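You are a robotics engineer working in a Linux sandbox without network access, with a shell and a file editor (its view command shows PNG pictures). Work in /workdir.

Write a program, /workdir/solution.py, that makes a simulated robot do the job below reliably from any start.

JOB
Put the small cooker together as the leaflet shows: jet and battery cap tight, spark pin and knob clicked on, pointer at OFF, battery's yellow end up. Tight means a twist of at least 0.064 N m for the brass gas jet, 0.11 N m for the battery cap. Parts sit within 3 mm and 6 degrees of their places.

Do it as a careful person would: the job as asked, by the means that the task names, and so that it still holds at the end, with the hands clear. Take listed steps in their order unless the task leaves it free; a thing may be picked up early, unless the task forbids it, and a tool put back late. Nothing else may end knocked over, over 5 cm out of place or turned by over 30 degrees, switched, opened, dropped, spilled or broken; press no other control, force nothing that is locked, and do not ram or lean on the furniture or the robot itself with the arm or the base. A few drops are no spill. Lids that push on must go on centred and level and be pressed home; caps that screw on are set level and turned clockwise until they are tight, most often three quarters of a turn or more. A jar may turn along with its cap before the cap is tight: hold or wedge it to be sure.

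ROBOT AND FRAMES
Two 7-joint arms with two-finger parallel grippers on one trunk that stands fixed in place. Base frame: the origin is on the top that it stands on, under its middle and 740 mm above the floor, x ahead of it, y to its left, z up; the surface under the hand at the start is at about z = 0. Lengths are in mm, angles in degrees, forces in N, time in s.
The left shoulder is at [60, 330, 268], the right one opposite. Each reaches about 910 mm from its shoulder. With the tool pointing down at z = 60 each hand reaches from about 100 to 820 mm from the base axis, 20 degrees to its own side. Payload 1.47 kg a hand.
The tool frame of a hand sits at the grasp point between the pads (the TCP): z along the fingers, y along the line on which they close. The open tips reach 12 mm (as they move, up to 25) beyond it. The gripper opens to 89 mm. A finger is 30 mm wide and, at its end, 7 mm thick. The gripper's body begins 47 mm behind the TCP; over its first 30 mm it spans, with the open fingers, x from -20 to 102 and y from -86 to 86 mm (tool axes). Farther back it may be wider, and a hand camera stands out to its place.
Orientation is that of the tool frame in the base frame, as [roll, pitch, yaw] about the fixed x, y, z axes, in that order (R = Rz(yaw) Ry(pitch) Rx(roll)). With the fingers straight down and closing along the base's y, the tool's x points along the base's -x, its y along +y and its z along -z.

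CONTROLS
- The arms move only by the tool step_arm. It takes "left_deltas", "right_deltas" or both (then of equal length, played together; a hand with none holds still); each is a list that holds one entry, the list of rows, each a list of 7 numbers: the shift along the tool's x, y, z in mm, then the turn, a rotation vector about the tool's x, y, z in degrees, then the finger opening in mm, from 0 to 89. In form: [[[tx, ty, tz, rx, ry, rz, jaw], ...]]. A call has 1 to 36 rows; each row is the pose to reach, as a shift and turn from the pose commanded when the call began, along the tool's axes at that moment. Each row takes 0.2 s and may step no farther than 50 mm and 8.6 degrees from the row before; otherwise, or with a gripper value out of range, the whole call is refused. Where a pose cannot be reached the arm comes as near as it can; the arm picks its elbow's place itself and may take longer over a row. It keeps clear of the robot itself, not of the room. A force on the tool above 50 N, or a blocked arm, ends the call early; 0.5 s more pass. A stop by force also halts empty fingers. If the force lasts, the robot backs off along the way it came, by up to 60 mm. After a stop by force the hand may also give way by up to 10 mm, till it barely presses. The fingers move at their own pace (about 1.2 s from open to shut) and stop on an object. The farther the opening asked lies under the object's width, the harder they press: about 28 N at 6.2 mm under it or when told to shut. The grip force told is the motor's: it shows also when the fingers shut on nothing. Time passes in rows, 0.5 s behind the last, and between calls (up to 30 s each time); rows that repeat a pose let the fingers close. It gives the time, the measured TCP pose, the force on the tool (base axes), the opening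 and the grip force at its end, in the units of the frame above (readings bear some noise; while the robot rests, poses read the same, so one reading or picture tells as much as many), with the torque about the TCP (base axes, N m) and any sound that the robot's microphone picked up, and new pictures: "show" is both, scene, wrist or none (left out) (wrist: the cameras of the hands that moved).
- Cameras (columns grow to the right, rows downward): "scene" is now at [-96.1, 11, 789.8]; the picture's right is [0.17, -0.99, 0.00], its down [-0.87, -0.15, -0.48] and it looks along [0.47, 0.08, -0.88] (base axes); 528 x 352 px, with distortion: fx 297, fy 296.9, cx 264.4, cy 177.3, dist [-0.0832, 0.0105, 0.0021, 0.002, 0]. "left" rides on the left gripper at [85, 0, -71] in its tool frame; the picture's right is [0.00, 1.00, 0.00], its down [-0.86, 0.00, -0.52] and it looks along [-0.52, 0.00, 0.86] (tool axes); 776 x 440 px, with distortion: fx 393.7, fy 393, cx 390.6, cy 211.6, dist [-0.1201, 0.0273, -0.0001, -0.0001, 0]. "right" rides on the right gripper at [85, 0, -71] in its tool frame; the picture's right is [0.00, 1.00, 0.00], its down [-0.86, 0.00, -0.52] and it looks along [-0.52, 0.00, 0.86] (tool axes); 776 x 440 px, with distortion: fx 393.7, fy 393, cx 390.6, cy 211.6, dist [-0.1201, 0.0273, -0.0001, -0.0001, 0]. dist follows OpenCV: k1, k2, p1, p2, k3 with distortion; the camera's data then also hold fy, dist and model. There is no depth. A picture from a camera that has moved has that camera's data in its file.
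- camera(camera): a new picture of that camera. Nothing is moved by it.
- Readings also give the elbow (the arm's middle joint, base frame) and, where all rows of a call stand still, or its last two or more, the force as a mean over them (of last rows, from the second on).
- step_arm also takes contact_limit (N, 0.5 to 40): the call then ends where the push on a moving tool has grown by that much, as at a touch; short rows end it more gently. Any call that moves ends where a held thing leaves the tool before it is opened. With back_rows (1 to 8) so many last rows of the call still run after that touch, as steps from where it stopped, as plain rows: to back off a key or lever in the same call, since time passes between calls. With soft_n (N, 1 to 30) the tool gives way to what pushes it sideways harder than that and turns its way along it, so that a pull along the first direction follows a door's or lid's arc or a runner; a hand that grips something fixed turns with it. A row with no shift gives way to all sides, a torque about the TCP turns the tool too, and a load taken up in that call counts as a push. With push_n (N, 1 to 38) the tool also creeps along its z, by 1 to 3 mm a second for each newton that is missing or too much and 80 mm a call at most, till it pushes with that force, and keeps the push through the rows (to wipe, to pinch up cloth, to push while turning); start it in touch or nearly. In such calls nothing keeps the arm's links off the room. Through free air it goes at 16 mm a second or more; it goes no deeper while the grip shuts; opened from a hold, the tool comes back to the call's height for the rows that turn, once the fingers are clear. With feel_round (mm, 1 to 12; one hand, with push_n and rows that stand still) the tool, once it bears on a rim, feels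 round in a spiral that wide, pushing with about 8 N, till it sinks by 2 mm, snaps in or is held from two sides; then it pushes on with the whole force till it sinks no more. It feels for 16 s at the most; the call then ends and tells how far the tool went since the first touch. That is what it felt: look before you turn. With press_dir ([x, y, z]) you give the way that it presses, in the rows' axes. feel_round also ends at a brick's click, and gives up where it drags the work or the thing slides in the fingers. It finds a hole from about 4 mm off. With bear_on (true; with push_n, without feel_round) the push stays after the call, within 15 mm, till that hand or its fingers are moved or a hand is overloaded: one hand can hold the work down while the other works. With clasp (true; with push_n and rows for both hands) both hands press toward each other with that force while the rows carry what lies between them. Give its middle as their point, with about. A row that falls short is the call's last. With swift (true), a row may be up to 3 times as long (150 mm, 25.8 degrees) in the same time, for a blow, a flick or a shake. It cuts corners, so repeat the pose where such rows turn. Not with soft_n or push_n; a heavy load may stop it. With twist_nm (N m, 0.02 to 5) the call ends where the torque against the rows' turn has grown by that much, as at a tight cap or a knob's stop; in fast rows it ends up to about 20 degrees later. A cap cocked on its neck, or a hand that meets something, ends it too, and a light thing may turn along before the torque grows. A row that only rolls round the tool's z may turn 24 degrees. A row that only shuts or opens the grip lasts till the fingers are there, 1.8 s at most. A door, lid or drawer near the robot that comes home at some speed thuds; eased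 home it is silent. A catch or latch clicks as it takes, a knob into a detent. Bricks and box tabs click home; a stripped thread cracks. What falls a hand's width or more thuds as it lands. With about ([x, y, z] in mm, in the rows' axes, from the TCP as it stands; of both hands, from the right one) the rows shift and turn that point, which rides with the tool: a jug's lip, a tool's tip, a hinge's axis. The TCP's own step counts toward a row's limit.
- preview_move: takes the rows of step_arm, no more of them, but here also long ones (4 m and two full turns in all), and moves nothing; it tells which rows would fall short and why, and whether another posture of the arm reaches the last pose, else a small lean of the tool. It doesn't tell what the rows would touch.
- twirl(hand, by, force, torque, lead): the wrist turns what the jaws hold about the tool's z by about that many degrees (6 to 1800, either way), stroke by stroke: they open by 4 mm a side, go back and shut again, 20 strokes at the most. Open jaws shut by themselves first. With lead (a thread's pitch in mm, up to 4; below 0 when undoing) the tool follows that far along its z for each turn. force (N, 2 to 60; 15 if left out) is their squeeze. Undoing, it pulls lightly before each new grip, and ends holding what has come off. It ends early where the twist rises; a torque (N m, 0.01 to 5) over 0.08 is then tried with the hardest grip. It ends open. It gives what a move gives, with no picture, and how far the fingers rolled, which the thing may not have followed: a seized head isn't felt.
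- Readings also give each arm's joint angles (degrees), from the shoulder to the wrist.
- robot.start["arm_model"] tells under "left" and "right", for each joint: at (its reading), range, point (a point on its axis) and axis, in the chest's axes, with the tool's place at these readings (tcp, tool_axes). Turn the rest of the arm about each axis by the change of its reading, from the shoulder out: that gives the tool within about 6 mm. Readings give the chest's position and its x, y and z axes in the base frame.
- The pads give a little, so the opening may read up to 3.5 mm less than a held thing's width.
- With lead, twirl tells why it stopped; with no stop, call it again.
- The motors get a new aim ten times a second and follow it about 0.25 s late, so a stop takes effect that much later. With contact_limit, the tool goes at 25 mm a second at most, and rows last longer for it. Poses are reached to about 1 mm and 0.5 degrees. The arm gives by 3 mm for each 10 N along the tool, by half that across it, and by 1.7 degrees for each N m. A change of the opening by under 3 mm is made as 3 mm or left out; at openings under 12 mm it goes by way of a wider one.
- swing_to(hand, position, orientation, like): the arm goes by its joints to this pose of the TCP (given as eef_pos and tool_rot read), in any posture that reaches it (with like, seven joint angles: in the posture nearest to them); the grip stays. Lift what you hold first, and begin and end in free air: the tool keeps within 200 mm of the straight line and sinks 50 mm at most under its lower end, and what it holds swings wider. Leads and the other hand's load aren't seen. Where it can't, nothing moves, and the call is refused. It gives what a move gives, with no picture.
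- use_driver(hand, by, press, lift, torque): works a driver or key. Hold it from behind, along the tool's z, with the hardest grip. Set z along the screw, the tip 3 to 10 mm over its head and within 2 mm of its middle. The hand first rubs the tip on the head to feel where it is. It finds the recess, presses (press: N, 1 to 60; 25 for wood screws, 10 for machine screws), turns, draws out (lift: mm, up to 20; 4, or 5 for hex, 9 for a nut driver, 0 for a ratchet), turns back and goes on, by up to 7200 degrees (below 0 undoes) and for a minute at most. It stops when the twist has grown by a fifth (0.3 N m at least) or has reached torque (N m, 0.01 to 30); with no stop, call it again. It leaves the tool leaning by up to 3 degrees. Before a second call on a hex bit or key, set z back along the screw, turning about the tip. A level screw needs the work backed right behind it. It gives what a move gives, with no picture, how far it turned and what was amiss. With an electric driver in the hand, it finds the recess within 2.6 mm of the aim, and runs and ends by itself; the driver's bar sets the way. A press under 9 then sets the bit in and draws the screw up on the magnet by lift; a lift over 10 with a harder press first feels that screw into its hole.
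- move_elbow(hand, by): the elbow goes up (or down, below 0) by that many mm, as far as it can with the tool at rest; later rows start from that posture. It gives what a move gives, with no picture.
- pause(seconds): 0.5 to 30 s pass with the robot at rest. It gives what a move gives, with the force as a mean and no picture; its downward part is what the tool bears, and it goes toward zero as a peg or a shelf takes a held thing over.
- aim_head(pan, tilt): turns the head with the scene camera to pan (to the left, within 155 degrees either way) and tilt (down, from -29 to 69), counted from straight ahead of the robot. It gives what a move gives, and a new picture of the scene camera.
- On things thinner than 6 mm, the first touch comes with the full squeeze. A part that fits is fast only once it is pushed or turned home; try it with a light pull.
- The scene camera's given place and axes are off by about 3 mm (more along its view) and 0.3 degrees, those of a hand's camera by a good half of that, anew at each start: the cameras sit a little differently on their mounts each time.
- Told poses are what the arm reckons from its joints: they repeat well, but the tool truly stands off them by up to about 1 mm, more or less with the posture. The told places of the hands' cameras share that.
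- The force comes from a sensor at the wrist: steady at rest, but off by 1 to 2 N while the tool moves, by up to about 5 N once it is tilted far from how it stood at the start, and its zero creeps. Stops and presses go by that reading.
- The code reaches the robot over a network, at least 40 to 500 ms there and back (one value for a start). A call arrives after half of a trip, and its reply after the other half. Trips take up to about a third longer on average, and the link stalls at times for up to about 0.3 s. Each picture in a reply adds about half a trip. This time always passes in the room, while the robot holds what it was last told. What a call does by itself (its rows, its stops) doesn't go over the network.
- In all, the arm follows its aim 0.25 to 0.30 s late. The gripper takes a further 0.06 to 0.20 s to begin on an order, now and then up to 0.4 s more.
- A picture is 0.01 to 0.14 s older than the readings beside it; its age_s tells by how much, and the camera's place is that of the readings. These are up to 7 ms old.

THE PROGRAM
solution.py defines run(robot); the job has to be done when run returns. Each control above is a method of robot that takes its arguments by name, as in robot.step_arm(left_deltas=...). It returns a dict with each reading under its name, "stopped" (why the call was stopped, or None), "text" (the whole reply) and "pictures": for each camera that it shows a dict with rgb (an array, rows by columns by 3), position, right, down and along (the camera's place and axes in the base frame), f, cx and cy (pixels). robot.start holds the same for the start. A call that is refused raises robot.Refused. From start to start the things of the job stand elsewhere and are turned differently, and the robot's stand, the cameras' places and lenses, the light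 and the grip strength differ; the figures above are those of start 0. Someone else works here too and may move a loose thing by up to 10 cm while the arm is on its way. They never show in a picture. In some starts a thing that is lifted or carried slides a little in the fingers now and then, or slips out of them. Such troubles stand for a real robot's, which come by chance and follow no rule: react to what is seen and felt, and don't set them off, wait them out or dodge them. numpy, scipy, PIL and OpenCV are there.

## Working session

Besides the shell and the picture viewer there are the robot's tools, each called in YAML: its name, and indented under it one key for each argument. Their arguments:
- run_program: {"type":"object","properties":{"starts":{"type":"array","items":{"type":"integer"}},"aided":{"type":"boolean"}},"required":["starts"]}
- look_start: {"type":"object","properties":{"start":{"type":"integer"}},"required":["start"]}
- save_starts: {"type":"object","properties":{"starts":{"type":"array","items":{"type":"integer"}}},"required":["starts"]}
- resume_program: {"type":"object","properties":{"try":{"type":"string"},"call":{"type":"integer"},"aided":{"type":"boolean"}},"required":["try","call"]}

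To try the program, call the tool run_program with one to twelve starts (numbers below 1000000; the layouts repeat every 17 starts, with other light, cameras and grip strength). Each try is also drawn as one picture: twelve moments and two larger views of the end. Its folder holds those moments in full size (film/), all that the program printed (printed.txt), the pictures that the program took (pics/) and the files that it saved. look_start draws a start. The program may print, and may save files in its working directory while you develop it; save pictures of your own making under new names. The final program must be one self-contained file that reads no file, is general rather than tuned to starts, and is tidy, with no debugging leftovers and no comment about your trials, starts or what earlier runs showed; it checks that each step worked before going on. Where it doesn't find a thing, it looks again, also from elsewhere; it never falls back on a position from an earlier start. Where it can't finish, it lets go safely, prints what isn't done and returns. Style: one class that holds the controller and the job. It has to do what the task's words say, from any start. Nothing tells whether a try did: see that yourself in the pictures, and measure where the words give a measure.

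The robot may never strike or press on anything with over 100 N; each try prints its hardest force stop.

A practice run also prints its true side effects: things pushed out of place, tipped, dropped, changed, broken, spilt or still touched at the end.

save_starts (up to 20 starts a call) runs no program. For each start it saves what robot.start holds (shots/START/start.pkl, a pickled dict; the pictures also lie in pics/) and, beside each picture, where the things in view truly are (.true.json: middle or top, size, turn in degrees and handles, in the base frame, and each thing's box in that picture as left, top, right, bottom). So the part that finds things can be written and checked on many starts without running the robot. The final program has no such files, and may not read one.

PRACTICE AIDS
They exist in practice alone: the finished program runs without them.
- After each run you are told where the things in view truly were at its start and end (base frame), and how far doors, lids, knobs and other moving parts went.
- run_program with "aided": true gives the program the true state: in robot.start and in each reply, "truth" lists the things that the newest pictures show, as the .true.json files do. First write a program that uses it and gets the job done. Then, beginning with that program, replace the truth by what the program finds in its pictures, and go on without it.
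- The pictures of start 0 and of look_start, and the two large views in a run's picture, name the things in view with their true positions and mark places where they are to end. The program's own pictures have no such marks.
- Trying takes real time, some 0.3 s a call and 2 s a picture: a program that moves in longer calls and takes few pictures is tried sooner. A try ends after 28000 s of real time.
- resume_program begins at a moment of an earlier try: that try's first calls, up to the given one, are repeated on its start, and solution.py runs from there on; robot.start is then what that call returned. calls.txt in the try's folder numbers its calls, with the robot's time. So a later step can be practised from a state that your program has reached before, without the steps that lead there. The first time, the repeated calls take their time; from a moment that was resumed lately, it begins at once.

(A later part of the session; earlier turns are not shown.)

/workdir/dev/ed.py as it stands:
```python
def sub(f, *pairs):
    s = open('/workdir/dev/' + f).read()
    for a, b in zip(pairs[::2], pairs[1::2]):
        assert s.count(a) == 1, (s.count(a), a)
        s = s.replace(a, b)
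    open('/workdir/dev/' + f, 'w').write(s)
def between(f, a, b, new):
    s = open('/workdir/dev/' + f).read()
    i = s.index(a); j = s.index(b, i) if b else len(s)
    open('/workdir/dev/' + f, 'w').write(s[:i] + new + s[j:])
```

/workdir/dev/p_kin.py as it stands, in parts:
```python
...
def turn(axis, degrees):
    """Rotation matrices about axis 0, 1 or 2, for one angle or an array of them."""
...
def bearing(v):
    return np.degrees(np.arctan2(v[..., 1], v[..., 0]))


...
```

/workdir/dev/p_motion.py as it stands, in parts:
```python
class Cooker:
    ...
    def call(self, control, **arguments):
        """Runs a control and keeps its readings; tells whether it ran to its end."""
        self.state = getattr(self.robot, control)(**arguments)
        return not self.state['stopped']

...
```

```bash
cd /workdir/dev; ./lg 065 361 "burner cup" 70; echo ------; ./lg 065 365 "burner cup" 50; grep -n as_euler p_*.py; python3 -c "import scipy; print(scipy.__version__)"
```

```text
STEP burner cup call 85 real 407
 plan burner cup m 0.8 to [323.2 123.7 50. ] left [18. 0. 49.8] lean 22 cost 628 3.8s
 see burner cup 0.75 True [82.8 458.6 -0.1] yaw-92.6 err [-0.2 0.6 -0.1] tt 0 [89]
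 see burner cup 0.68 True [82.8 458.2 -0.1] yaw-92.6 err [-0.2 0.2 -0.1] tt 0 [89, 91]
 see burner cup 0.65 True [82.9 458.1 -0. ] yaw-92.6 err [-0.1 0.1 -0. ] tt 0 [89, 91, 93]
 grip burner cup True
 FALL burner cup lift 3 8
 see burner cup 0.08 False [100.9 514.4 -0. ] yaw-92.6 LYING [60.0, 472.0, 24.0] yaw -91.0 tilt 68 [101]
 see burner cup 0.63 True [58.9 472.6 0.2] yaw-171.2 LYING [60.0, 472.0, 24.0] yaw -91.0 tilt 68 [101]
 plan burner cup lies m 0.8 to [408.7 175.1 79.5] None 0.1s
 plan burner cup lies m 0.8 to [400. -200. 4.] None 0.0s
 look_at [58.9 472.6 0.2] {'burner cup': [0.35]}
 see burner cup 0.65 True [58.7 472.1 -0.1] yaw-171.6 LYING [60.0, 472.0, 24.0] yaw -91.0 tilt 68 [104, 107]
 plan burner cup lies m 0.3 to [408.7 175.1 79.5] None 0.0s
 plan burner cup lies m 0.3 to [400. -200. 4.] None 0.0s
 look_at [58.7 472.1 -0.1] {'burner cup': [0.35]}
 see burner cup 0.64 True [58.8 472.4 0.3] yaw-171.3 LYING [60.0, 472.0, 24.0] yaw -91.0 tilt 68 [110, 113]
 plan burner cup lies m 0.3 to [408.7 175.1 79.5] None 0.1s
 plan burner cup lies m 0.3 to [400. -200. 4.] None 0.1s
 look_at [58.8 472.4 0.3] {'burner cup': [0.35]}
 see burner cup 0.64 True [58.9 472.3 0.3] yaw-171.4 LYING [60.0, 472.0, 24.0] yaw -91.0 tilt 68 [116, 119]
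 plan burner cup lies m 0.3 to [408.7 175.1 79.5] None 0.0s
 plan burner cup lies m 0.3 to [400. -200. 4.] None 0.1s
 look_at [58.9 472.3 0.3] {'burner cup': [0.35]}
 see burner cup 0.65 True [58.8 472.6 0.1] yaw-171.4 LYING [60.0, 472.0, 24.0] yaw -91.0 tilt 68 [122, 125]
 plan burner cup lies m 0.3 to [408.7 175.1 79.5] None 0.1s
 plan burner cup lies m 0.3 to [400. -200. 4.] None 0.2s
 look_at [58.8 472.6 0.1] {'burner cup': [0.35]}
 see burner cup 0.64 True [58.9 472.3 0.2] yaw-171.4 LYING [60.0, 472.0, 24.0] yaw -91.0 tilt 68 [128, 131]
 plan burner cup lies m 0.3 to [408.7 175.1 79.5] None 0.0s
 plan burner cup lies m 0.3 to [400. -200. 4.] None 0.0s
 look_at [58.9 472.3 0.2] {'burner cup': [0.35]}
 see burner cup 0.64 True [58.9 472. 0.1] yaw-171.3 LYING [60.0, 472.0, 24.0] yaw -91.0 tilt 68 [134, 137]
 plan burner cup lies m 0.3 to [408.7 175.1 79.5] None 0.0s
 plan burner cup lies m 0.3 to [400. -200. 4.] None 0.0s
 look_at [58.9 472. 0.1] {'burner cup': [0.35]}
 see burner cup 0.65 True [59. 472.1 -0.1] yaw-171.4 LYING [60.0, 472.0, 24.0] yaw -91.0 tilt 68 [140, 143]
 plan burner cup lies m 0.3 to [408.7 175.1 79.5] None 0.0s
 plan burner cup lies m 0.3 to [400. -200. 4.] None 0.0s
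 look_at [59. 472.1 -0.1] {'burner cup': [0.35]}
 see burner cup 0.64 True [59. 472.3 0.2] yaw-171.4 LYING [60.0, 472.0, 24.0] yaw -91.0 tilt 68 [146, 149]
 plan burner cup lies m 0.3 to [408.7 175.1 79.5] None 0.1s
 plan burner cup lies m 0.3 to [400. -200. 4.] None 0.1s
 look_at [59. 472.3 0.2] {'burner cup': [0.35]}
 see burner cup 0.64 True [59. 472.2 0.1] yaw-171.4 LYING [60.0, 472.0, 24.0] yaw -91.0 tilt 68 [152, 155]
 plan burner cup lies m 0.3 to [408.7 175.1 79.5] None 0.1s
 plan burner cup lies m 0.3 to [400. -200. 4.] None 0.0s
 look_at [59. 472.2 0.1] {'burner cup': [0.35]}
 see burner cup 0.64 True [59. 472.2 -0. ] yaw-171.4 LYING [60.0, 472.0, 24.0] yaw -91.0 tilt 68 [158, 161]
 plan burner cup lies m 0.3 to [408.7 175.1 79.5] None 0.1s
 plan burner cup lies m 0.3 to [400. -200. 4.] None 0.1s
 FAILED the burner cup would not go into its place
------
STEP burner cup call 84 real 379
 plan burner cup m 0.8 to [211.5 74.5 50. ] left [18. 0. 49.8] lean 22 cost 627 2.4s
 see burner cup 0.77 True [71.5 465.7 -0. ] yaw-86.2 err [-0.5 -1.3 -0. ] tt 0 [88]
 see burner cup 0.70 True [71.6 465.8 0. ] yaw-86.2 err [-0.4 -1.2 0. ] tt 0 [88, 90]
 see burner cup 0.65 True [71.7 465.9 0.1] yaw-86.2 err [-0.3 -1.1 0.1] tt 0 [88, 90, 92]
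 grip burner cup True
 FALL burner cup lift 6 8
 see burner cup 0.06 False [83. 522.8 0. ] yaw-86.2 LYING [-50.0, 481.0, 21.0] yaw 118.0 tilt 180 [100]
 look_at [82.9 522.8 0. ] {'burner cup': [0.35, np.float64(0.22), np.float64(0.21), np.float64(0.21)]}
 look_at [177.4 442.4 2.2] {'burner cup': [np.float64(0.22), np.float64(0.21), np.float64(0.21), np.float64(0.24), np.float64(0.23)]}
 see burner cup 0.12 False [184.1 439.9 3.8] LYING [-50.0, 481.0, 21.0] yaw 118.0 tilt 180 [109, 112]
 see burner cup 0.09 False [187. 419.8 4.2] yaw-179.0 LYING [-50.0, 481.0, 21.0] yaw 118.0 tilt 180 [109, 112]
 see burner cup 0.09 False [192.5 427.7 4.2] LYING [-50.0, 481.0, 21.0] yaw 118.0 tilt 180 [109, 112]
 look_at [5.8 409.4 -0.3] {'burner cup': [np.float64(0.22), np.float64(0.21), np.float64(0.21)]}
 see burner cup 0.09 False [30. 418.6 -0. ] yaw-68.5 LYING [-50.0, 481.0, 21.0] yaw 118.0 tilt 180 [117, 124]
 look_at [412.5 -240.5 4. ] {'burner cup': [np.float64(0.21), np.float64(0.29), np.float64(0.28), np.float64(0.26)]}
 look_at [-28.9 500.4 0.5] {'burner cup': [np.float64(0.21)]}
 see burner cup 0.14 False [-29.4 488.1 -0.1] LYING [-50.0, 481.0, 21.0] yaw 118.0 tilt 180 [160, 163]
 see burner cup 0.11 False [-31.6 485.7 -0.2] LYING [-50.0, 481.0, 21.0] yaw 118.0 tilt 180 [160, 163]
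 see burner cup 0.04 False [-25. 528.9 -0.3] yaw-112.5 LYING [-50.0, 481.0, 21.0] yaw 118.0 tilt 180 [160, 163]
 look_at [148.2 -607.5 -0. ] {'burner cup': [np.float64(0.37), np.float64(0.37), np.float64(0.35), np.float64(0.24), np.float64(0.21)]}
 look_at [413.5 -404.1 4.7] {'burner cup': [np.float64(0.24), np.float64(0.21)]}
 look_at [404. -274.9 4.1] {'burner cup': [np.float64(0.23)]}
 look_at [413.2 -289.8 2.5] {'burner cup': [np.float64(0.39), np.float64(0.37)]}
 see burner cup 0.24 False [402.9 -317.5 2.3] yaw0.7 tilt2.6 LYING [-50.0, 481.0, 21.0] yaw 118.0 tilt 180 [213, 216]
 see burner cup 0.17 False [403.9 -305. 3.8] yaw1.2 LYING [-50.0, 481.0, 21.0] yaw 118.0 tilt 180 [213, 216]
 look_at [403.4 -328.2 2.1] {'burner cup': [np.float64(0.23)]}
 see burner cup 0.08 False [416. -308.1 3.9] yaw1.1 LYING [-50.0, 481.0, 21.0] yaw 118.0 tilt 180 [219, 223]
 look_at [450.2 -268. -2.3] {'burner cup': [np.float64(0.34), np.float64(0.33)]}
 look_at [420.5 285.2 4. ] {'burner cup': [np.float64(0.23), np.float64(0.22), np.float64(0.21), np.float64(0.33), np.float64(0.32), np.float64(0.24),
 look_at [422.1 396.8 3.9] {'burner cup': [np.float64(0.23), np.float64(0.22), np.float64(0.21), np.float64(0.33), np.float64(0.36), np.float64(0.35),
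 look_at [423.5 309.6 4.1] {'burner cup': [np.float64(0.23), np.float64(0.22), np.float64(0.21), np.float64(0.33), np.float64(0.25), np.float64(0.27),
 look_at [326.7 667.5 0.1] {'burner cup': [np.float64(0.23), np.float64(0.22), np.float64(0.21), np.float64(0.33), np.float64(0.25), np.float64(0.21),
 see burner cup 0.15 False [339. 685.3 -0.4] yaw-89.3 LYING [-50.0, 481.0, 21.0] yaw 118.0 tilt 180 [269, 272]
 see burner cup 0.12 False [344.7 675.5 -0. ] LYING [-50.0, 481.0, 21.0] yaw 118.0 tilt 180 [269, 272]
 look_at [422.6 402.9 4.1] {'burner cup': [np.float64(0.23), np.float64(0.22), np.float64(0.21), np.float64(0.33), np.float64(0.25), np.float64(0.21),
 look_at [423.4 308.2 4.2] {'burner cup': [np.float64(0.23), np.float64(0.22), np.float64(0.21), np.float64(0.33), np.float64(0.25), np.float64(0.21),
 see burner cup 0.30 False [423.2 296.6 4.3] yaw0.9 LYING [-50.0, 481.0, 21.0] yaw 118.0 tilt 180 [281, 284]
 FAILED the burner cup is not to be found
p_motion.py:181:                angles = Rotation.from_matrix(R[-1]).as_euler('xyz', degrees=True)
1.16.1
```

```bash
cd /workdir/dev; cat p_motion.py
```

```text
class Cooker:
    """The controller of both arms, and the job."""

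    def __init__(self, robot):
        self.robot, self.state = robot, robot.start
        self.arms = {hand: arm_model(robot.start, hand) for hand in HANDS}
        self.aim = {hand: self.pose(hand) for hand in HANDS}
        self.jaw = dict.fromkeys(HANDS, OPEN)
        self.mounts = {hand: inv(self.pose(hand)) @ told_camera(robot.start['pictures'][hand]) for hand in HANDS}
        # Until the table has been seen, a wall is taken to stand close on the right and the leaflet close ahead.
        self.wall, self.left_end, self.front = min(-480, self.pose('right')[1, 3] - 90), 800, 480
        # The parts that are in count to the body's shape; done holds their poses in its frame.
        self.shapes, self.places, self.done, self.hints = dict(SHAPES), {}, {}, {name: [] for name in SHAPES}
        self.fixtures, self.barred, self.handled, self.held_width = [], [], set(), OPEN

    # ------------------------------------------------------------ readings and plain moves

    def call(self, control, **arguments):
        """Runs a control and keeps its readings; tells whether it ran to its end."""
        self.state = getattr(self.robot, control)(**arguments)
        return not self.state['stopped']

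    def pose(self, hand):
        axes = Rotation.from_euler('xyz', self.state[hand + '_tool_rot'], degrees=True)
        return pose_of(self.state[hand + '_eef_pos'], axes.as_matrix())

    def joints(self, hand):
        return np.array(self.state[hand + '_joint angles'], float)

    def support(self, hand):
        """The upward force on a tool."""
        return (self.state.get(hand + '_mean force') or self.state[hand + '_force'])[2]

    def twist(self, hand):
        """The torque on a tool against a clockwise turn."""
        return self.state[hand + '_ft_torque'][2]

    def move(self, hand, goal=None, jaw=None, step=30.0, spin=8.0, rest=0, **options):
        """A straight move of the tool; tells whether it ran to its end."""
        goal = self.aim[hand] if goal is None else goal
        if jaw is not None:
            self.jaw[hand] = float(np.clip(jaw, 0, OPEN))
        way = inv(self.aim[hand]) @ goal
        way = np.r_[way[:3, 3], Rotation.from_matrix(way[:3, :3]).as_rotvec(degrees=True)]
        count = int(np.clip(np.ceil(max(norm(way[:3]) / step, norm(way[3:]) / spin)), 1, 36 - rest))
        rows = [[*map(float, way * min(k / count, 1)), self.jaw[hand]] for k in range(1, count + rest + 1)]
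        whole = self.call('step_arm', **{hand + '_deltas': [rows]}, **options)
        whole = whole and 'push_n' not in options
        if whole and norm((self.pose(hand) - goal)[:3, 3]) > 12:
            self.barred.append((hand, goal, flip_of(self.joints(hand))))
            whole = False
        self.aim[hand] = goal if whole else self.pose(hand)
        return whole

    def lift(self, hand, by, **options):
        return self.move(hand, raised(self.aim[hand], by), **options)

    def settle(self, hand, goal, **options):
        """Moves to a pose and takes out what the arm misses it by, if that is more than its joints stick."""
        whole = self.move(hand, goal, rest=1, **options)
        miss = (goal - self.pose(hand))[:3, 3]
        if whole and (norm(miss[:2]) > 0.9 or abs(miss[2]) > 1.2):
            self.aim[hand] = pose_of(-0.8 * miss) @ goal
            whole = self.move(hand, goal, rest=1)
        return whole

    def ease(self, hand, zero):
        """Rises until the tool barely presses; zero is its force in free air."""
        for _ in range(5):
            if self.support(hand) < zero + 1.5:
                break
            self.lift(hand, min(6, (self.support(hand) - zero) / 2.8), step=3, rest=2)
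        self.aim[hand] = self.pose(hand)

    def push(self, hand, force, zero, rows=5):
        """Presses along the tool, then eases off."""
        self.move(hand, rest=rows, push_n=force)
        self.ease(hand, zero)

    # ------------------------------------------------------------ postures and travel

    def clearance(self, hand, q):
        """How far postures keep from the table, the side wall, the leaflet, and the arms' columns and shoulders."""
        arm = self.arms[hand]
        p, R, elbow, wrist = forward(arm, q)
        hull, size = p[..., None, :] + np.einsum('...ij,kj->...ki', R, HAND_HULL[:, :3]), HAND_HULL[:, 3]

        def room(points):
            x, y, z = np.moveaxis(points, -1, 0)
            return np.min([z, y - self.wall, np.maximum(self.front + 0.3 * z - x, z - 290)], axis=0)

        gaps = [room(hull), norm(hull - arm.shoulder) - SHOULDER_RADIUS]
        gaps += [norm((hull - each.shoulder)[..., :2]) - COLUMN_RADIUS for each in self.arms.values()]
        for owner, each in self.arms.items():
            swing = (q if owner == hand else self.joints(owner))[..., 0] * each.sign[0]
            gaps += [norm(hull - (each.shoulder + 50 * heading(swing + side))[..., None, :]) - 68 for side in (90, -90)]
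        beside = elbow[..., 1] - ELBOW_RADIUS - self.wall
        return np.min([(np.min(gaps, axis=0) - size).min(-1), room(wrist - [0, 0, 40]) - 70, 1.6 * beside, 15 * beside,
                       norm((p - arm.shoulder * [1, -1, 1])[..., :2]) - OTHER_ARM_RADIUS], axis=0)

    def strain(self, hand, q):
        """Cost of postures: an upright elbow, an unflipped wrist, its own side and room at the joints are best."""
        arm = self.arms[hand]
        p, R, elbow, _ = forward(arm, q)
        out, lean = unit((p - arm.shoulder)[..., :2]), elbow - arm.shoulder
        sideways = np.abs(lean[..., 0] * out[..., 1] - lean[..., 1] * out[..., 0])
        room = np.minimum(q - arm.limits[:, 0], arm.limits[:, 1] - q)
        across = -p[..., 1] * np.sign(arm.shoulder[1])
        gap = self.clearance(hand, q)
        unfit = gap < 0
        for _, tool, flip in (bar for bar in self.barred if bar[0] == hand):
            alike = (np.sum(R * tool[:3, :3], axis=(-2, -1)) > 2.97) & (flip_of(q) == flip)
            unfit |= alike & (norm((p - tool[:3, 3])[..., :2]) < 25)
        return (sideways + 90 * np.abs(flip_of(q)) + 5 * np.maximum(0, 450 - elbow[..., 2])
                + 2 * np.maximum(0, np.abs(q[..., 2]) - 80) + np.maximum(0, JOINT_ROOM - room) @ JOINT_WEIGHT
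                + np.maximum(0, across - 50) + 3 * np.maximum(0, across - 220)
                + 0.7 * np.maximum(0, 32 - gap) ** 2 + UNFIT * unfit)

    def bar(self, hand, q):
        """Keeps an arm from trying again for a posture that it could not get to."""
        self.barred.append((hand, pose_of(*forward(self.arms[hand], q)[:2]), flip_of(q)))

    def stance(self, hand, poses, coming=None):
        """Cost and first posture of the best way through poses that lie close together."""
        total, first = 0, None
        for tool in reversed(poses):
            q = postures(self.arms[hand], tool)
            if not len(q):
                return np.inf, None
            cost = self.strain(hand, q)
            cost = np.where(cost < UNFIT, cost / len(poses), cost)
            q, cost = q[np.argsort(cost)[:70]], np.sort(cost)[:70]
            if first is not None:
                jump = np.maximum(0, np.abs(q[:, None] - first[None]) - [45, 45, 45, 45, 15, 45, 12])
                cost = cost + np.min(total + 5 * jump.sum(-1), axis=1)
            total, first = cost, q
        if coming is not None:
            total = total + change(coming, first)
        return total.min(), first[total.argmin()]

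    def stations(self, hand, rolls):
        """Clear postures ahead of an arm, through which it keeps off the wall or flips its wrist."""
        arm, found = self.arms[hand], []
        for radius, inward, height, flip in STATIONS:
            q = postures(arm, pose_of(at_height(arm.shoulder + radius * heading(inward * arm.sign[0]), height),
                                      upright(90)))
            q = q[flip_of(q) == flip]
            found += [np.r_[q[self.strain(hand, q).argmin(), :6], roll] for roll in rolls]
        return [q for q in found if self.clearance(hand, q) > 0]

    def leg_cost(self, hand, a, b):
        """Cost of a straight way in joint space; infinite where it is far from clear."""
        q = np.linspace(a, b, 15)
        p, R, _, _ = forward(self.arms[hand], q)
        low = (p[:, None] + np.einsum('nij,kj->nki', R, HAND_HULL[:, :3]))[..., 2] - HAND_HULL[:, 3]
        low = np.minimum(low.min(axis=1), p[:, 2] - 25)
        gap = self.clearance(hand, q)
        tight, sag = min(gap[0], gap[-1], 10) - gap.min(), min(low[0], low[-1], 170) - low.min()
        if tight > 25 or flip_of(a) != flip_of(b) and (sag > 12 or p[:, 0].max() > 560 or np.ptp(p[:, 1]) > 220):
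            return np.inf
        return np.abs(b - a).max() + 40 + 25 * max(0, tight) + 2 * max(0, sag)

    def hop(self, hand, a, b, depth=0):
        """Swings along a straight way in joint space, in pieces that keep close to their chords and do not sag."""
        arm, q = self.arms[hand], np.linspace(a, b, 21)
        p, R, _, _ = forward(arm, q)
        tilt, middle = np.degrees(np.arccos(np.clip(-R[:, 2, 2], -1, 1))), q[10]
        sag = min(p[0, 2], p[-1, 2], 220) - p[:, 2]
        if depth > 4:
            return False
        if tilt.max() > max(tilt[0], tilt[-1]) + 15:
            middle = q[tilt.argmax()]
        elif sag.max() > 10:
            k = sag.argmax()
            higher = np.vstack([postures(arm, pose_of(p[k] + [0, 0, sag[k] + 10], R[k])), q[k] + 1000])
            middle = higher[np.abs(higher - q[k]).max(1).argmin()]
            if np.abs(middle - q[k]).max() > 40:
                return False
        elif norm(p - np.linspace(p[0], p[-1], 21)).max() < 150:
            try:
                angles = Rotation.from_matrix(R[-1]).as_euler('xyz', degrees=True)
                whole = self.call('swing_to', hand=hand, position=p[-1].tolist(),
                                  orientation=angles.tolist(), like=b.tolist())
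                self.aim[hand] = pose_of(p[-1], R[-1]) if whole else self.pose(hand)
                return whole
            except self.robot.Refused:
                if np.abs(b - a).max() < 20:
                    return False
        return self.hop(hand, a, middle, depth + 1) and self.hop(hand, middle, b, depth + 1)

    def travel(self, hand, goal):
        """Takes an arm to a posture, directly or by way of its stations, unless it would find no way back."""
        if all(self.leg_cost(hand, goal, q) > 600 for q in self.stations(hand, goal[6:])):
            return False
        for directly in (True, False):
            here = self.joints(hand)
            if np.abs(goal - here).max() < 1:
                return True
            stops = [here, goal] + self.stations(hand, np.linspace(here[6], goal[6], 3))
            costs = np.full((len(stops), len(stops)), np.inf)
            for i, j in list(combinations(range(len(stops)), 2))[not directly:]:
                costs[i, j] = self.leg_cost(hand, stops[i], stops[j])
            at, onward = 0, dijkstra(costs, directed=False, indices=1, return_predecessors=True)[1]
            while onward[at] >= 0 and self.hop(hand, stops[at], stops[onward[at]]):
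                at = onward[at]
            if onward[at] < 0 or self.state['stopped']:
                return at == 1
        return False

    def go(self, hand, ways):
        """Takes an arm to the cheapest that it can of some (cost, posture) pairs."""
        tried = len(self.barred)
        for cost, q in sorted(ways, key=lambda way: way[0]):
            if cost < UNFIT and self.strain(hand, q) < UNFIT and len(self.barred) < tried + 4:
                if self.travel(hand, q):
                    return True
                if self.state['stopped']:
                    break
                self.bar(hand, q)
        return False

    def visit(self, hand, poses):
        """Takes a hand to the handiest of some poses in free air."""
        return self.go(hand, [self.stance(hand, [tool], self.joints(hand)) for tool in poses])

    def park(self, hand, clear_of=0):
        """Raises a hand on its own side, away from the y at which the other one works."""
        side = np.sign(self.arms[hand].shoulder[1])
        y = max(self.wall + 105, side * max(380, np.max(side * np.array(clear_of)) + 300))
        here = self.pose(hand)[:3, 3]
        if here[2] < 250 or side * (y - here[1]) > 30:
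            self.visit(hand, [pose_of([x, y, 300], upright(yaw)) for x in (300, 360) for yaw in range(0, 360, 45)])

    def make_room(self, hand, ys):
        self.park(other_hand(hand), ys)
```

```bash
cd /workdir/dev; cat p_kin.py; cat p_see.py
```

```text
# ---------------------------------------------------------------- geometry

def turn(axis, degrees):
    """Rotation matrices about axis 0, 1 or 2, for one angle or an array of them."""
    a = np.radians(np.asarray(degrees, float))
    i, j = (axis + 1) % 3, (axis + 2) % 3
    m = np.zeros(a.shape + (3, 3))
    m[..., axis, axis] = 1
    m[..., i, i] = m[..., j, j] = np.cos(a)
    m[..., j, i], m[..., i, j] = np.sin(a), -np.sin(a)
    return m


def upright(yaw):
    """Tool pointing down, its camera looking towards the compass direction yaw."""
    return turn(2, yaw) @ np.diag([-1.0, 1.0, -1.0])


def norm(v):
    return np.linalg.norm(v, axis=-1)


def unit(v):
    return v / norm(v)[..., None]


def wrap(degrees, period=360):
    return (degrees + period / 2) % period - period / 2


def bearing(v):
    return np.degrees(np.arctan2(v[..., 1], v[..., 0]))


def heading(degrees):
    return turn(2, degrees)[..., 0]


def at_height(p, z):
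    return np.array([p[0], p[1], z], float)


def tip_reach(width):
    """How far the finger tips stand beyond the TCP at an opening."""
    return np.sqrt(55.0 ** 2 - (width / 2 - 9) ** 2) - 30


# ---------------------------------------------------------------- arm kinematics

def other_hand(hand):
    return HANDS[1 - HANDS.index(hand)]


def arm_model(start, hand):
    """Link vectors of an arm with all joints at zero, where its axes run z, y, z, y, z, y, z."""
    m = start['arm_model'][hand]
    origin, chest = np.array(start['chest position']), np.array(start['chest axes']).T
    R, t, points, axes = chest, origin, [], []
    for point, axis, angle in zip(np.array(m['point']), unit(np.array(m['axis'])), m['at']):
        points.append(R @ point + t)
        axes.append(R @ axis)
        back = Rotation.from_rotvec(-axis * angle, degrees=True).as_matrix()
        t, R = t + R @ (point - back @ point), R @ back
    flat = np.array([1, 0, 1])
    return SimpleNamespace(
        sign=np.sign(np.sum(axes, axis=1)), limits=np.array(m['range']), shoulder=points[0],
        upper=(points[3] - points[0]) * flat, fore=(points[4] - points[3]) * flat,
        hand=(R @ m['tcp'] + t - points[4]) * flat, tool=R @ np.array(m['tool_axes']).T)


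def forward(arm, q):
    """TCP, tool axes, elbow and wrist for one posture or an array of them."""
    q = np.moveaxis(q * arm.sign, -1, 0)
    R3 = turn(2, q[0]) @ turn(1, q[1]) @ turn(2, q[2])
    R4 = R3 @ turn(1, q[3])
    R6 = R4 @ turn(2, q[4]) @ turn(1, q[5])
    elbow = arm.shoulder + R3 @ arm.upper
    wrist = elbow + R4 @ arm.fore
    return wrist + R6 @ arm.hand, R6 @ turn(2, q[6]) @ arm.tool, elbow, wrist


def postures(arm, tool):
    """The postures within the joint limits that reach a pose, sampled over the last joint."""
    q7 = np.arange(-171.0, 172, 3)
    R6 = tool[:3, :3] @ arm.tool.T @ turn(2, -q7)
    span = tool[:3, 3] - R6 @ arm.hand - arm.shoulder
    u, a, b = unit(span), norm(arm.upper), norm(arm.fore)
    found = []
    with np.errstate(invalid='ignore', divide='ignore'):
        q4 = np.degrees(np.arccos((norm(span) ** 2 - a * a - b * b) / (2 * a * b)))
        q4 += bearing(arm.upper[::-2]) - bearing(arm.fore[::-2])
        lean = bearing((arm.upper + turn(1, q4) @ arm.fore)[:, ::-2])
        along = np.sum(u * R6[:, :, 1], axis=1)
        across = R6[:, :, 1] - along[:, None] * u
        c = (-along / np.tan(np.radians(q4 - lean)) / norm(across))[:, None]
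        for elbow_side in (1, -1):
            v = c * unit(across) + elbow_side * np.sqrt(1 - c * c) * np.cross(u, unit(across))
            R3 = np.stack([v, np.cross(u, v), u], -1) @ turn(1, -lean)
            M = (R3 @ turn(1, q4)).transpose(0, 2, 1) @ R6
            q5, q6 = np.arctan2(-M[:, 0, 1], M[:, 1, 1]), np.arctan2(-M[:, 2, 0], M[:, 2, 2])
            for s in (1, -1):
                q1, q3 = np.arctan2(s * R3[:, 1, 2], s * R3[:, 0, 2]), np.arctan2(s * R3[:, 2, 1], -s * R3[:, 2, 0])
                q = np.degrees([q1, s * np.arccos(R3[:, 2, 2]), q3, np.radians(q4), q5, q6, np.radians(q7)])
                found.append(q.T * arm.sign)
        q = np.vstack(found)
        return q[np.all((q > arm.limits[:, 0] + 3) & (q < arm.limits[:, 1] - 3), axis=1)]


def flip_of(q):
    """To which side the wrist is flipped over in postures: -1, 0 or 1."""
    return np.sign(q[..., 4]) * (np.abs(q[..., 4]) - q[..., 5] > 90)


def change(a, b):
    """Cost of going from one posture to others; flipping the wrist tips what the hand holds."""
    return 0.3 * np.abs(b - a).max(-1) + 120 * (flip_of(a) != flip_of(b))


# ---------------------------------------------------------------- pictures

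def make_view(picture, hand, tool, mount, width):
    """A hand camera's picture without lens distortion, with its edge directions and kinds of paint."""
    f = picture['f']
    lens = np.array([[f, 0, picture['cx']], [0, picture.get('fy', f), picture['cy']], [0, 0, 1]])
    ideal = np.array([[f, 0, CANVAS[0] / 2], [0, f, CANVAS[1] / 2], [0, 0, 1]])
    bend = np.array(picture.get('dist', np.zeros(5)))
    source = cv2.initUndistortRectifyMap(lens, bend, None, ideal, CANVAS, cv2.CV_32FC2)[0]
    rgb = cv2.remap(picture['rgb'].astype(np.float32), source, None, cv2.INTER_CUBIC, borderMode=cv2.BORDER_REPLICATE)
    rgb = np.maximum(rgb, 0)
    inside = np.all((source > 3) & (source < np.array(picture['rgb'].shape[1::-1]) - 4), axis=-1)
    tone = cv2.GaussianBlur(np.sqrt(rgb + 25) * 16, (0, 0), 0.8)
    gx, gy = (cv2.Sobel(tone, cv2.CV_32F, *order, scale=0.125) for order in ((1, 0), (0, 1)))
    xx, xy, yy = ((a * b).sum(-1) for a, b in ((gx, gx), (gx, gy), (gy, gy)))
    faint = max(9.0, 6 * np.median((xx + yy)[inside]))
    edges = np.stack([xx - yy, 2 * xy], -1) * (inside / (xx + yy + faint))[..., None]
    view = SimpleNamespace(hand=hand, tool=tool, camera=tool @ mount, covers=[(jaws(width), tool)], focal=f,
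                           tone=tone, edges=edges.astype(np.float32), inside=inside)
    covered = np.zeros(inside.shape, np.uint8)
    for quad in project(view, carry(tool, view.covers[0][0].quads))[0]:
        cv2.fillConvexPoly(covered, quad.astype(np.int32), 1)
    view.free = inside & (cv2.dilate(covered, np.ones((13, 13), np.uint8)) == 0)
    view.paints = paints_of(cv2.GaussianBlur(rgb, (0, 0), 0.7), inside, inside & (covered > 0))
    return view


def told_camera(picture):
    axes = Rotation.from_matrix(np.array([picture[key] for key in ('right', 'down', 'along')]).T)
    return pose_of(picture['position'], axes.as_matrix())


def paints_of(rgb, inside, fingers):
    """The kind of paint at each pixel; the colour cast comes from pale areas, the black level from the fingers."""
    light = rgb.mean(-1) + 1
    pale = inside & (light >= np.median(light[inside])) & (np.ptp(rgb, axis=-1) < 0.3 * light)
    if pale.any():
        rgb = rgb / np.median(rgb[pale] / light[pale, None], axis=0)
    red, yellow = np.moveaxis(-np.diff(rgb, axis=-1), -1, 0) / (3 * light + 30)
    dark = light < 2.2 * np.median(light[fingers])
    kinds = [yellow < -0.07, yellow > np.maximum(0.09, red), red > 0.1, dark]
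    return np.select(kinds, [BLUE, BRASS, RED, BLACK], GREY).astype(np.uint8)


def project(view, points):
    """Pixels of points, and the points in the camera's frame."""
    c = (points - view.camera[:3, 3]) @ view.camera[:3, :3]
    return c[..., :2] * (view.focal / np.maximum(c[..., 2:], 1)) + np.array(CANVAS) / 2, c


def sample(image, pixels):
    """Picture values at a table of pixels."""
    return cv2.remap(image, pixels.astype(np.float32), None, cv2.INTER_LINEAR)


def lookup(image, pixels):
    """Picture values at the nearest pixels."""
    x, y = np.moveaxis(np.clip(pixels + 0.5, 0, np.array(CANVAS) - 1).astype(int), -1, 0)
    return image[y, x]


def hidden(eye, points, things):
    """Which points the placed shapes hide from an eye."""
    covered = np.zeros(len(points), bool)
    for s, T in things:
        rays, middle = (points - eye) @ T[:3, :3], (carry(T, s.middle) - eye) @ T[:3, :3]
        near = np.flatnonzero(~covered & (norm(np.cross(unit(rays), middle)) < s.radius))
        if len(near):
            corners = s.quads - s.middle + middle
            depth = np.sum(corners[:, 0] * s.normals, axis=1)
            corners, rays = corners[depth < 0], rays[near].astype(np.float32)
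            fence = np.cross(corners, np.roll(corners, -1, 1))
            fence *= np.sign(np.sum(fence.sum(1) * corners[:, 0], axis=1))[:, None, None]
            behind = rays @ s.normals[depth < 0].T.astype(np.float32) < depth[depth < 0] - 0.35
            for k in range(4):
                behind &= rays @ fence[:, k].T.astype(np.float32) >= 0
            covered[near] = behind.any(axis=1)
    return covered


def outline(view, s, T, others=(), most=500):
    """The edges of a placed shape that show in a view: points, directions across them, pixel lengths and trust."""
    eye = view.camera[:3, 3]
    facing = np.einsum('nkj,nj->nk', s.sides, (eye - T[:3, 3]) @ T[:3, :3] - s.points) > 0
    index = np.flatnonzero((facing[:, 0] != facing[:, 1]) | s.crease & facing[:, 0])
    stride = max(1, len(index) / most)
    index = index[np.arange(0, len(index) - 0.5, stride).astype(int)]
    index = index[~hidden(eye, carry(T, s.points[index]), [(s, T), *others])]
    points = carry(T, s.points[index])
    along = project(view, points + 0.1 * s.tangents[index] @ T[:3, :3].T)[0] - project(view, points)[0]
    across = along[:, ::-1] * [1, -1] / (norm(along)[:, None] + 1e-9)
    return points, across, norm(along) * 10 * s.lengths[index] * stride, s.trust[index]


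def doubled(across):
    """Directions as vectors of twice their angle, so that opposite ones agree."""
    return np.stack([across[..., 0] ** 2 - across[..., 1] ** 2, 2 * across[..., 0] * across[..., 1]], -1)


def nearest_edges(view, pixels, across, reach):
    """Offsets from pixels to the edges that the picture shows beside them, and how sure each is."""
    steps = np.arange(-reach - 1, reach + 1.1, 0.5)
    line = pixels[:, None] + steps[:, None] * across[:, None]
    slope = norm(sample(view.tone, line + 0.5 * across[:, None]) - sample(view.tone, line - 0.5 * across[:, None]))
    clear = np.maximum(0, np.sum(sample(view.edges, line) * doubled(across)[:, None], axis=-1))[:, 1:-1]
    before, here, after = slope[:, :-2], slope[:, 1:-1], slope[:, 2:]
    worth = ((here >= before) & (here > after)) * clear * np.sqrt(here) * np.exp(-(steps[1:-1] / reach) ** 2 * 1.5)
    best = np.arange(len(pixels)), worth.argmax(axis=1)
    shift = 0.25 * (after - before)[best] / np.maximum((2 * here - before - after)[best], 1e-6)
    return steps[1:-1][best[1]] + np.clip(shift, -0.25, 0.25), clear[best] * (worth[best] > 0)


def matches(view, s, T, others, reach):
    """The outline's points in a view, each with its direction, length, offset to an edge and sureness."""
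    points, across, length, trust = outline(view, s, T, [*view.covers, *others])
    pixels = project(view, points)[0]
    keep = lookup(view.inside, pixels)
    found = nearest_edges(view, pixels[keep], across[keep], reach) if keep.any() else (length[keep], length[keep])
    return points[keep], across[keep], (length * trust)[keep], *found


def nudge(shift):
    """The placement for a small shift and rotation vector."""
    return pose_of(shift[:3], Rotation.from_rotvec(shift[3:]).as_matrix())


def fit(s, T, views, loose, others=(), reaches=(6, 4, 2.5, 1.5, 1.5), frame=np.eye(3), mount=(1e-3, 1e-3)):
    """Draws a placed shape onto the edges of views; loose and mount are the expected errors in mm and degrees.

    Gives the placement and the correction of the cameras' mount that goes with it."""
    spread = np.r_[loose[:3], np.radians(loose[3:]), [mount[0]] * 3, [np.radians(mount[1])] * 3,
                   [0.25] * 3 * len(views)]
    x = np.zeros(len(spread))

    def placed():
        return pose_of(T[:3, 3], frame) @ nudge(x[:6]) @ pose_of(np.zeros(3), frame.T @ T[:3, :3])

    for reach in reaches:
        rows, offsets, weights, P = [], [], [], placed()
        for k, view in enumerate(views):
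            view = SimpleNamespace(**vars(view))
            view.camera = pose_of(-x[12 + 3 * k:15 + 3 * k]) @ view.camera @ nudge(x[6:12])
            points, across, length, offset, sure = matches(view, s, P, others, reach)
            c = project(view, points)[1]
            near = np.c_[across, -np.sum(across * c[:, :2], axis=1) / c[:, 2]] * view.focal / c[:, 2:]
            far = near @ view.camera[:3, :3].T
            row = np.zeros((len(c), len(x)))
            row[:, :12] = np.c_[far @ frame, np.cross(points - P[:3, 3], far) @ frame, -near, np.cross(near, c)]
            row[:, 12 + 3 * k:15 + 3 * k] = far
            rows.append(row)
            offsets.append(offset)
            weights.append(sure ** 2 * np.minimum(length, 8) / 12)
        rows, offsets, weights, step = np.vstack(rows), np.concatenate(offsets), np.concatenate(weights), 0 * x
        for scale in np.array([1.0, 0.6, 0.4, 0.3, 0.3]) * reach:
            w = weights / (scale ** 2 + (offsets - rows @ step) ** 2)
            step = np.linalg.solve(rows.T * w @ rows + np.diag(spread ** -2), rows.T @ (w * offsets) - x / spread ** 2)
        x += step
    return placed(), nudge(x[6:12])


def agreement(s, T, views, others=()):
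    """The share of a placed shape's outline that lies on edges, and how many pixels of it show."""
    good = shown = 0
    for view in views:
        _, _, length, offset, sure = matches(view, s, T, others, 2)
        good, shown = good + length @ (sure * (np.abs(offset) < 1.5)), shown + length.sum()
    return good / (shown + 10), shown


def skin(view, s, T, others=(), most=150):
    """Points spread over the faces of a placed shape that show in a view, and their paints."""
    eye, count = view.camera[:3, 3], np.arange(most) + 0.5
    facing = np.sum(unit((eye - T[:3, 3]) @ T[:3, :3] - s.quads[:, 0]) * s.normals, axis=1)
    share = np.cumsum(s.areas * np.maximum(0, facing - 0.15))
    index = np.searchsorted(share, count / most * share[-1])
    u, v = 0.2 + 0.6 * (count * [[0.755], [0.570]] % 1)
    points = carry(T, np.einsum('kn,nkj->nj', [(1 - u) * (1 - v), u * (1 - v), u * v, (1 - u) * v], s.quads[index]))
    keep = (s.paints[index] != MIRROR) & ~hidden(eye, points, [(s, T), *others])
    return points[keep], s.paints[index][keep]


def rating(s, T, views, others=()):
    """How well views bear out a placed shape, by its edges and by each of its paints: from 0 to 1."""
    right, count = np.zeros(5), np.zeros(5)
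    for view in views:
        points, paints = skin(view, s, T, [*view.covers, *others])
        pixels = project(view, points)[0]
        free = lookup(view.free, pixels)
        right += np.bincount(paints, free & (lookup(view.paints, pixels) == paints), 5)
        count += np.bincount(paints, free, 5)
    weight = np.minimum(count / 5, 1)
    painted = (weight @ (right / np.maximum(count, 1)) + 0.01) / (weight.sum() + 0.01)
    return agreement(s, T, views, others)[0] * np.sqrt(painted) + s.credit


def glance(view, image, points, shifts):
    """Picture values at points, for each of many shifts of them."""
    c, moved = project(view, points)[1].astype(np.float32), (shifts @ view.camera[:3, :3]).astype(np.float32)
    x, y, z = (moved[:, k, None] + c[:, k] for k in range(3))
    z = np.maximum(z, 1) / np.float32(view.focal)
    return cv2.remap(image, x / z + CANVAS[0] // 2, y / z + CANVAS[1] // 2, cv2.INTER_NEAREST)


def scan(s, views, spots, placings, step):
    """Rough scores of a shape, for each placing shifted to each spot of a grid with that step."""
    on_edge, length_seen, painted, skin_seen = np.zeros((4, len(placings), len(spots)))
    tiles = np.round(spots / max(110, 2 * s.radius) * [1, 1, 4]) @ [1, 100, 10000]
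    for view in views:
        pixels, c = project(view, spots)
        seen = np.all(np.abs(pixels / CANVAS - 0.5) < 0.55, axis=1) & (c[:, 2] > 40)
        if not seen.any():
            continue
        blur = 0.4 * step * view.focal / np.median(c[seen, 2])
        edges = np.dstack([cv2.GaussianBlur(view.edges * view.free[..., None], (0, 0), blur), view.free])
        paints = (view.paints + 1) * view.free
        for tile in np.unique(tiles[seen]):
            index = np.flatnonzero(seen & (tiles == tile))
            middle = spots[index].mean(0)
            for k, placing in enumerate(placings):
                T = pose_of(middle) @ placing
                points, across, length, _ = outline(view, s, T, most=70)
                found = glance(view, edges, points, spots[index] - middle)
                on_edge[k, index] += np.tensordot(found[..., :2], doubled(across) * length[:, None])
                length_seen[k, index] += found[..., 2] @ length
                points, wanted = skin(view, s, T, most=24)
                if len(points):
                    found = glance(view, paints, points, spots[index] - middle)
                    painted[k, index] += np.sum(found == wanted + 1, axis=1)
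                    skin_seen[k, index] += np.sum(found > 0, axis=1)
    return on_edge / (length_seen + 0.2 * length_seen.max() + 1) * (0.2 + painted / (skin_seen + 1))


def grid(low, high, step):
    """Points that cover a rectangle of the table."""
    x, y = np.meshgrid(*(np.arange(a, b + step / 2, step) for a, b in zip(low[:2], high[:2])))
    return np.stack([x, y, 0 * x], -1).reshape(-1, 3).astype(float)


NEARBY = grid((-7.5, -7.5), (7.5, 7.5), 1.5)


def peaks(scores, spots, count, apart):
    """The best placing and spot of a scan, then the next best ones that lie apart."""
    best = scores.max(0)
    for _ in range(count):
        k = best.argmax()
        if best[k] <= 0:
            return
        yield scores[:, k].argmax(), spots[k]
        best = np.where(norm(spots - spots[k]) < apart, 0, best)


def search(s, views, spots, step, others=(), count=3, leans=(LEVEL,)):
    """Likely placements of a shape among the spots of a grid, each with its rating, the best first."""
    rough, found = [lean @ spun(yaw) for lean in leans for yaw in s.core.yaws], []
    for k, spot in peaks(scan(s.core, views, spots, rough, step), spots, count, 4 * step):
        closer = [rough[k] @ spun(yaw) for yaw in (np.arange(-3, 4) * 15 * step / s.radius if s.core.period else [0])]
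        around = spot + grid((-step, -step), (step, step), step / 3)
        for k, spot in peaks(scan(s.core, views, around, closer, step / 3), around, 1, step):
            T, play = closer[k], (3, 6) if steep(closer[k]) else ()
            if s.core is not s:
                T = T @ spun(s.yaws[scan(s, views, spot[None], [T @ spun(yaw) for yaw in s.yaws], s.step).argmax()])
            T = refine(s, pose_of(spot) @ T, views, others, step / 2 if s.core is s and not play else s.step, *play)
            found.append(level_or_leaning(s, T, views, others))
    return sorted(found, key=lambda f: -f[0])


def propped(s, views, spots, step, others, count=3):
    """Like a search, for clear placements in which a shape has its lowest point on the floor and leans on a thing."""
    tipped = [spun(yaw) @ pose_of([0, 0, 0], turn(0, lean)) @ spun(-yaw)
              for lean in np.arange(32, 14, -600 / s.radius) for yaw in np.arange(0, 360, min(30, 1300 / s.radius))]
    leans = [raised(T, -carry(T, s.points)[:, 2].min()) for T in tipped]
    props = KDTree(np.vstack([carry(P, each.points) for each, P in others]))
    return [(rate, T) for rate, T in search(s, views, spots, step, others, count, leans)
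            if rate > 0.54 and props.query(carry(T, s.points))[0].min() < 3]


def level_or_leaning(s, T, views, others):
    """A level placement with its rating, or one that leans on a thing beside it if that suits clearly better."""
    rate = rating(s, T, views, others)
    gaps = [norm((carry(P, each.points) - T[:3, 3])[:, :2]).min() for each, P in others]
    if 15 < s.radius < 100 and rate > 0.15 and min(gaps, default=np.inf) < s.radius:
        leaning = refine(s, T, views, others, 3, rise=4, tilt=8)
        better = rating(s, leaning, views, others)
        if tilt_of(leaning) > 1.5 and better > rate + 0.06:
            return better, leaning
    return rate, T


def refine(s, T, views, others, off, rise=1.0, tilt=0.01):
    """Fits a shape that may be off by so many mm sideways and upwards, and by so many degrees of tilt."""
    reach = off * max(view.focal / norm(view.camera[:3, 3] - carry(T, s.middle)) for view in views)
    loose = [off, off, rise, tilt, tilt, np.degrees(off / s.radius) if s.period else 0.01]
    return fit(s, T, views, loose, others, np.maximum(1.5, reach * np.array([1.3, 0.8, 0.5, 0.25, 0])))[0]


def in_fingers(s, held, view):
    """The placement of a shape that was gripped so in the tool frame, unless a view shows clearly that it has slid."""
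    tool, view = view.tool, SimpleNamespace(**vars(view) | {'inside': view.free})
    pivot = pose_of([held[0, 3], 0, 15])
    placings = [pose_of([0, 0, 0], tool[:3, :3]) @ pivot @ pose_of([0, 0, 0], turn(1, lean)) @ inv(pivot) @ held
                for lean in range(-18, 19, 3)]
    spots = carry(tool, grid((-1, -3), (1, 12), 1)[:, [0, 2, 1]])
    kept = fit(s, tool @ held, [view], [0.4, 0.2, 0.05, 0.01, 0.01, 0.01], frame=tool[:3, :3], reaches=(2.5, 1.5))[0]
    slid = [kept] + [pose_of(spot) @ placings[k] for k, spot in peaks(scan(s, [view], spots, placings, 1), spots, 3, 3)]
    loose = [0.4, 0.2, 0.8, 0.5, 1.5, 0.5]
    guesses = [kept] + [fit(s, T, [view], loose, frame=tool[:3, :3], reaches=(5, 3, 2, 1.5))[0] for T in slid]
    share, shown = np.array([agreement(s, T, [view]) for T in guesses]).T
    aside = np.array([abs((inv(tool) @ T @ inv(held) @ pivot - pivot)[0, 3]) for T in guesses])
    scores = share * np.minimum(1, shown / shown[0]) - 0.04 * aside
    return guesses[np.argmax(scores + 0.15 * (np.arange(len(guesses)) == 0))]


def wipe(views, s, T, left=0.0):
    """Takes the edges of a placed shape out of views but for a share, so that nothing else is found on them."""
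    for view in views:
        spared = np.ones(view.inside.shape, np.float32)
        pixels, c = project(view, outline(view, s, T, most=1500)[0])
        for (x, y), depth in zip(np.clip(pixels, -99, 9999).astype(int), c[:, 2]):
            cv2.circle(spared, (x, y), int(2 + 2.2 * view.focal / max(depth, 100)), left, -1)
        view.edges = view.edges * spared[..., None]


def table_end(views, ys):
    """The first of these y at which a long edge runs along the table, or at which the views end."""
    line = np.stack(np.broadcast_arrays(np.arange(60.0, 460, 5), ys[:, None], 0), -1)
    good = seen = 0
    for view in views:
        pixels = project(view, line)[0]
        across = unit(project(view, line + [1, 0, 0])[0] - pixels)[..., ::-1] * [1, -1]
        free = lookup(view.free, pixels)
        good = good + np.sum(sample(view.edges, pixels) * doubled(across) * free[..., None], axis=(1, 2))
        seen = seen + free.sum(1)
    return ys[np.argmax(np.r_[((good > 0.3 * seen) | (seen < 20))[:-1], True])]
```

```bash
cd /workdir/dev; cat > e2.py <<'EOF'
from ed import *
sub('p_kin.py', '''def at_height(p, z):''', '''def angles_of(R):
    """Roll, pitch and yaw of a rotation matrix."""
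    yaw = bearing(R[:, 0])
    M = turn(2, -yaw) @ R
    return [*np.degrees(np.arctan2([-M[1, 2], -M[2, 0]], [M[1, 1], M[0, 0]])).tolist(), float(yaw)]


def at_height(p, z):''')
sub('p_motion.py', '''                angles = Rotation.from_matrix(R[-1]).as_euler('xyz', degrees=True)
                whole = self.call('swing_to', hand=hand, position=p[-1].tolist(),
                                  orientation=angles.tolist(), like=b.tolist())''', '''                whole = self.call('swing_to', hand=hand, position=p[-1].tolist(),
                                  orientation=angles_of(R[-1]), like=b.tolist())''')
EOF
python3 e2.py; ./mk final; cd ..; python3 - <<'EOF'
import solution as S, numpy as np
from scipy.spatial.transform import Rotation as Ro
worst=0
Rs=list(Ro.random(3000,random_state=1).as_matrix())+[Ro.from_euler('xyz',[r,p,y],degrees=True).as_matrix() for r in (0,33,180) for p in (90,-90,89.9999999,0) for y in (0,77,-180)]
for R in Rs:
    a=S.angles_of(R); worst=max(worst,np.abs(Ro.from_euler('xyz',a,degrees=True).as_matrix()-R).max())
    assert -90.001<=a[1]<=90.001 and all(type(v) is float for v in a)
print(worst)
EOF
awk 'length>120' solution.py | wc -l; wc -l solution.py; grep -n -i "debug\|pickle\|open(\|truth" solution.py; cp solution.py dev/final_066.py
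```

```text
8.881784197001252e-16
0
1673 solution.py
```

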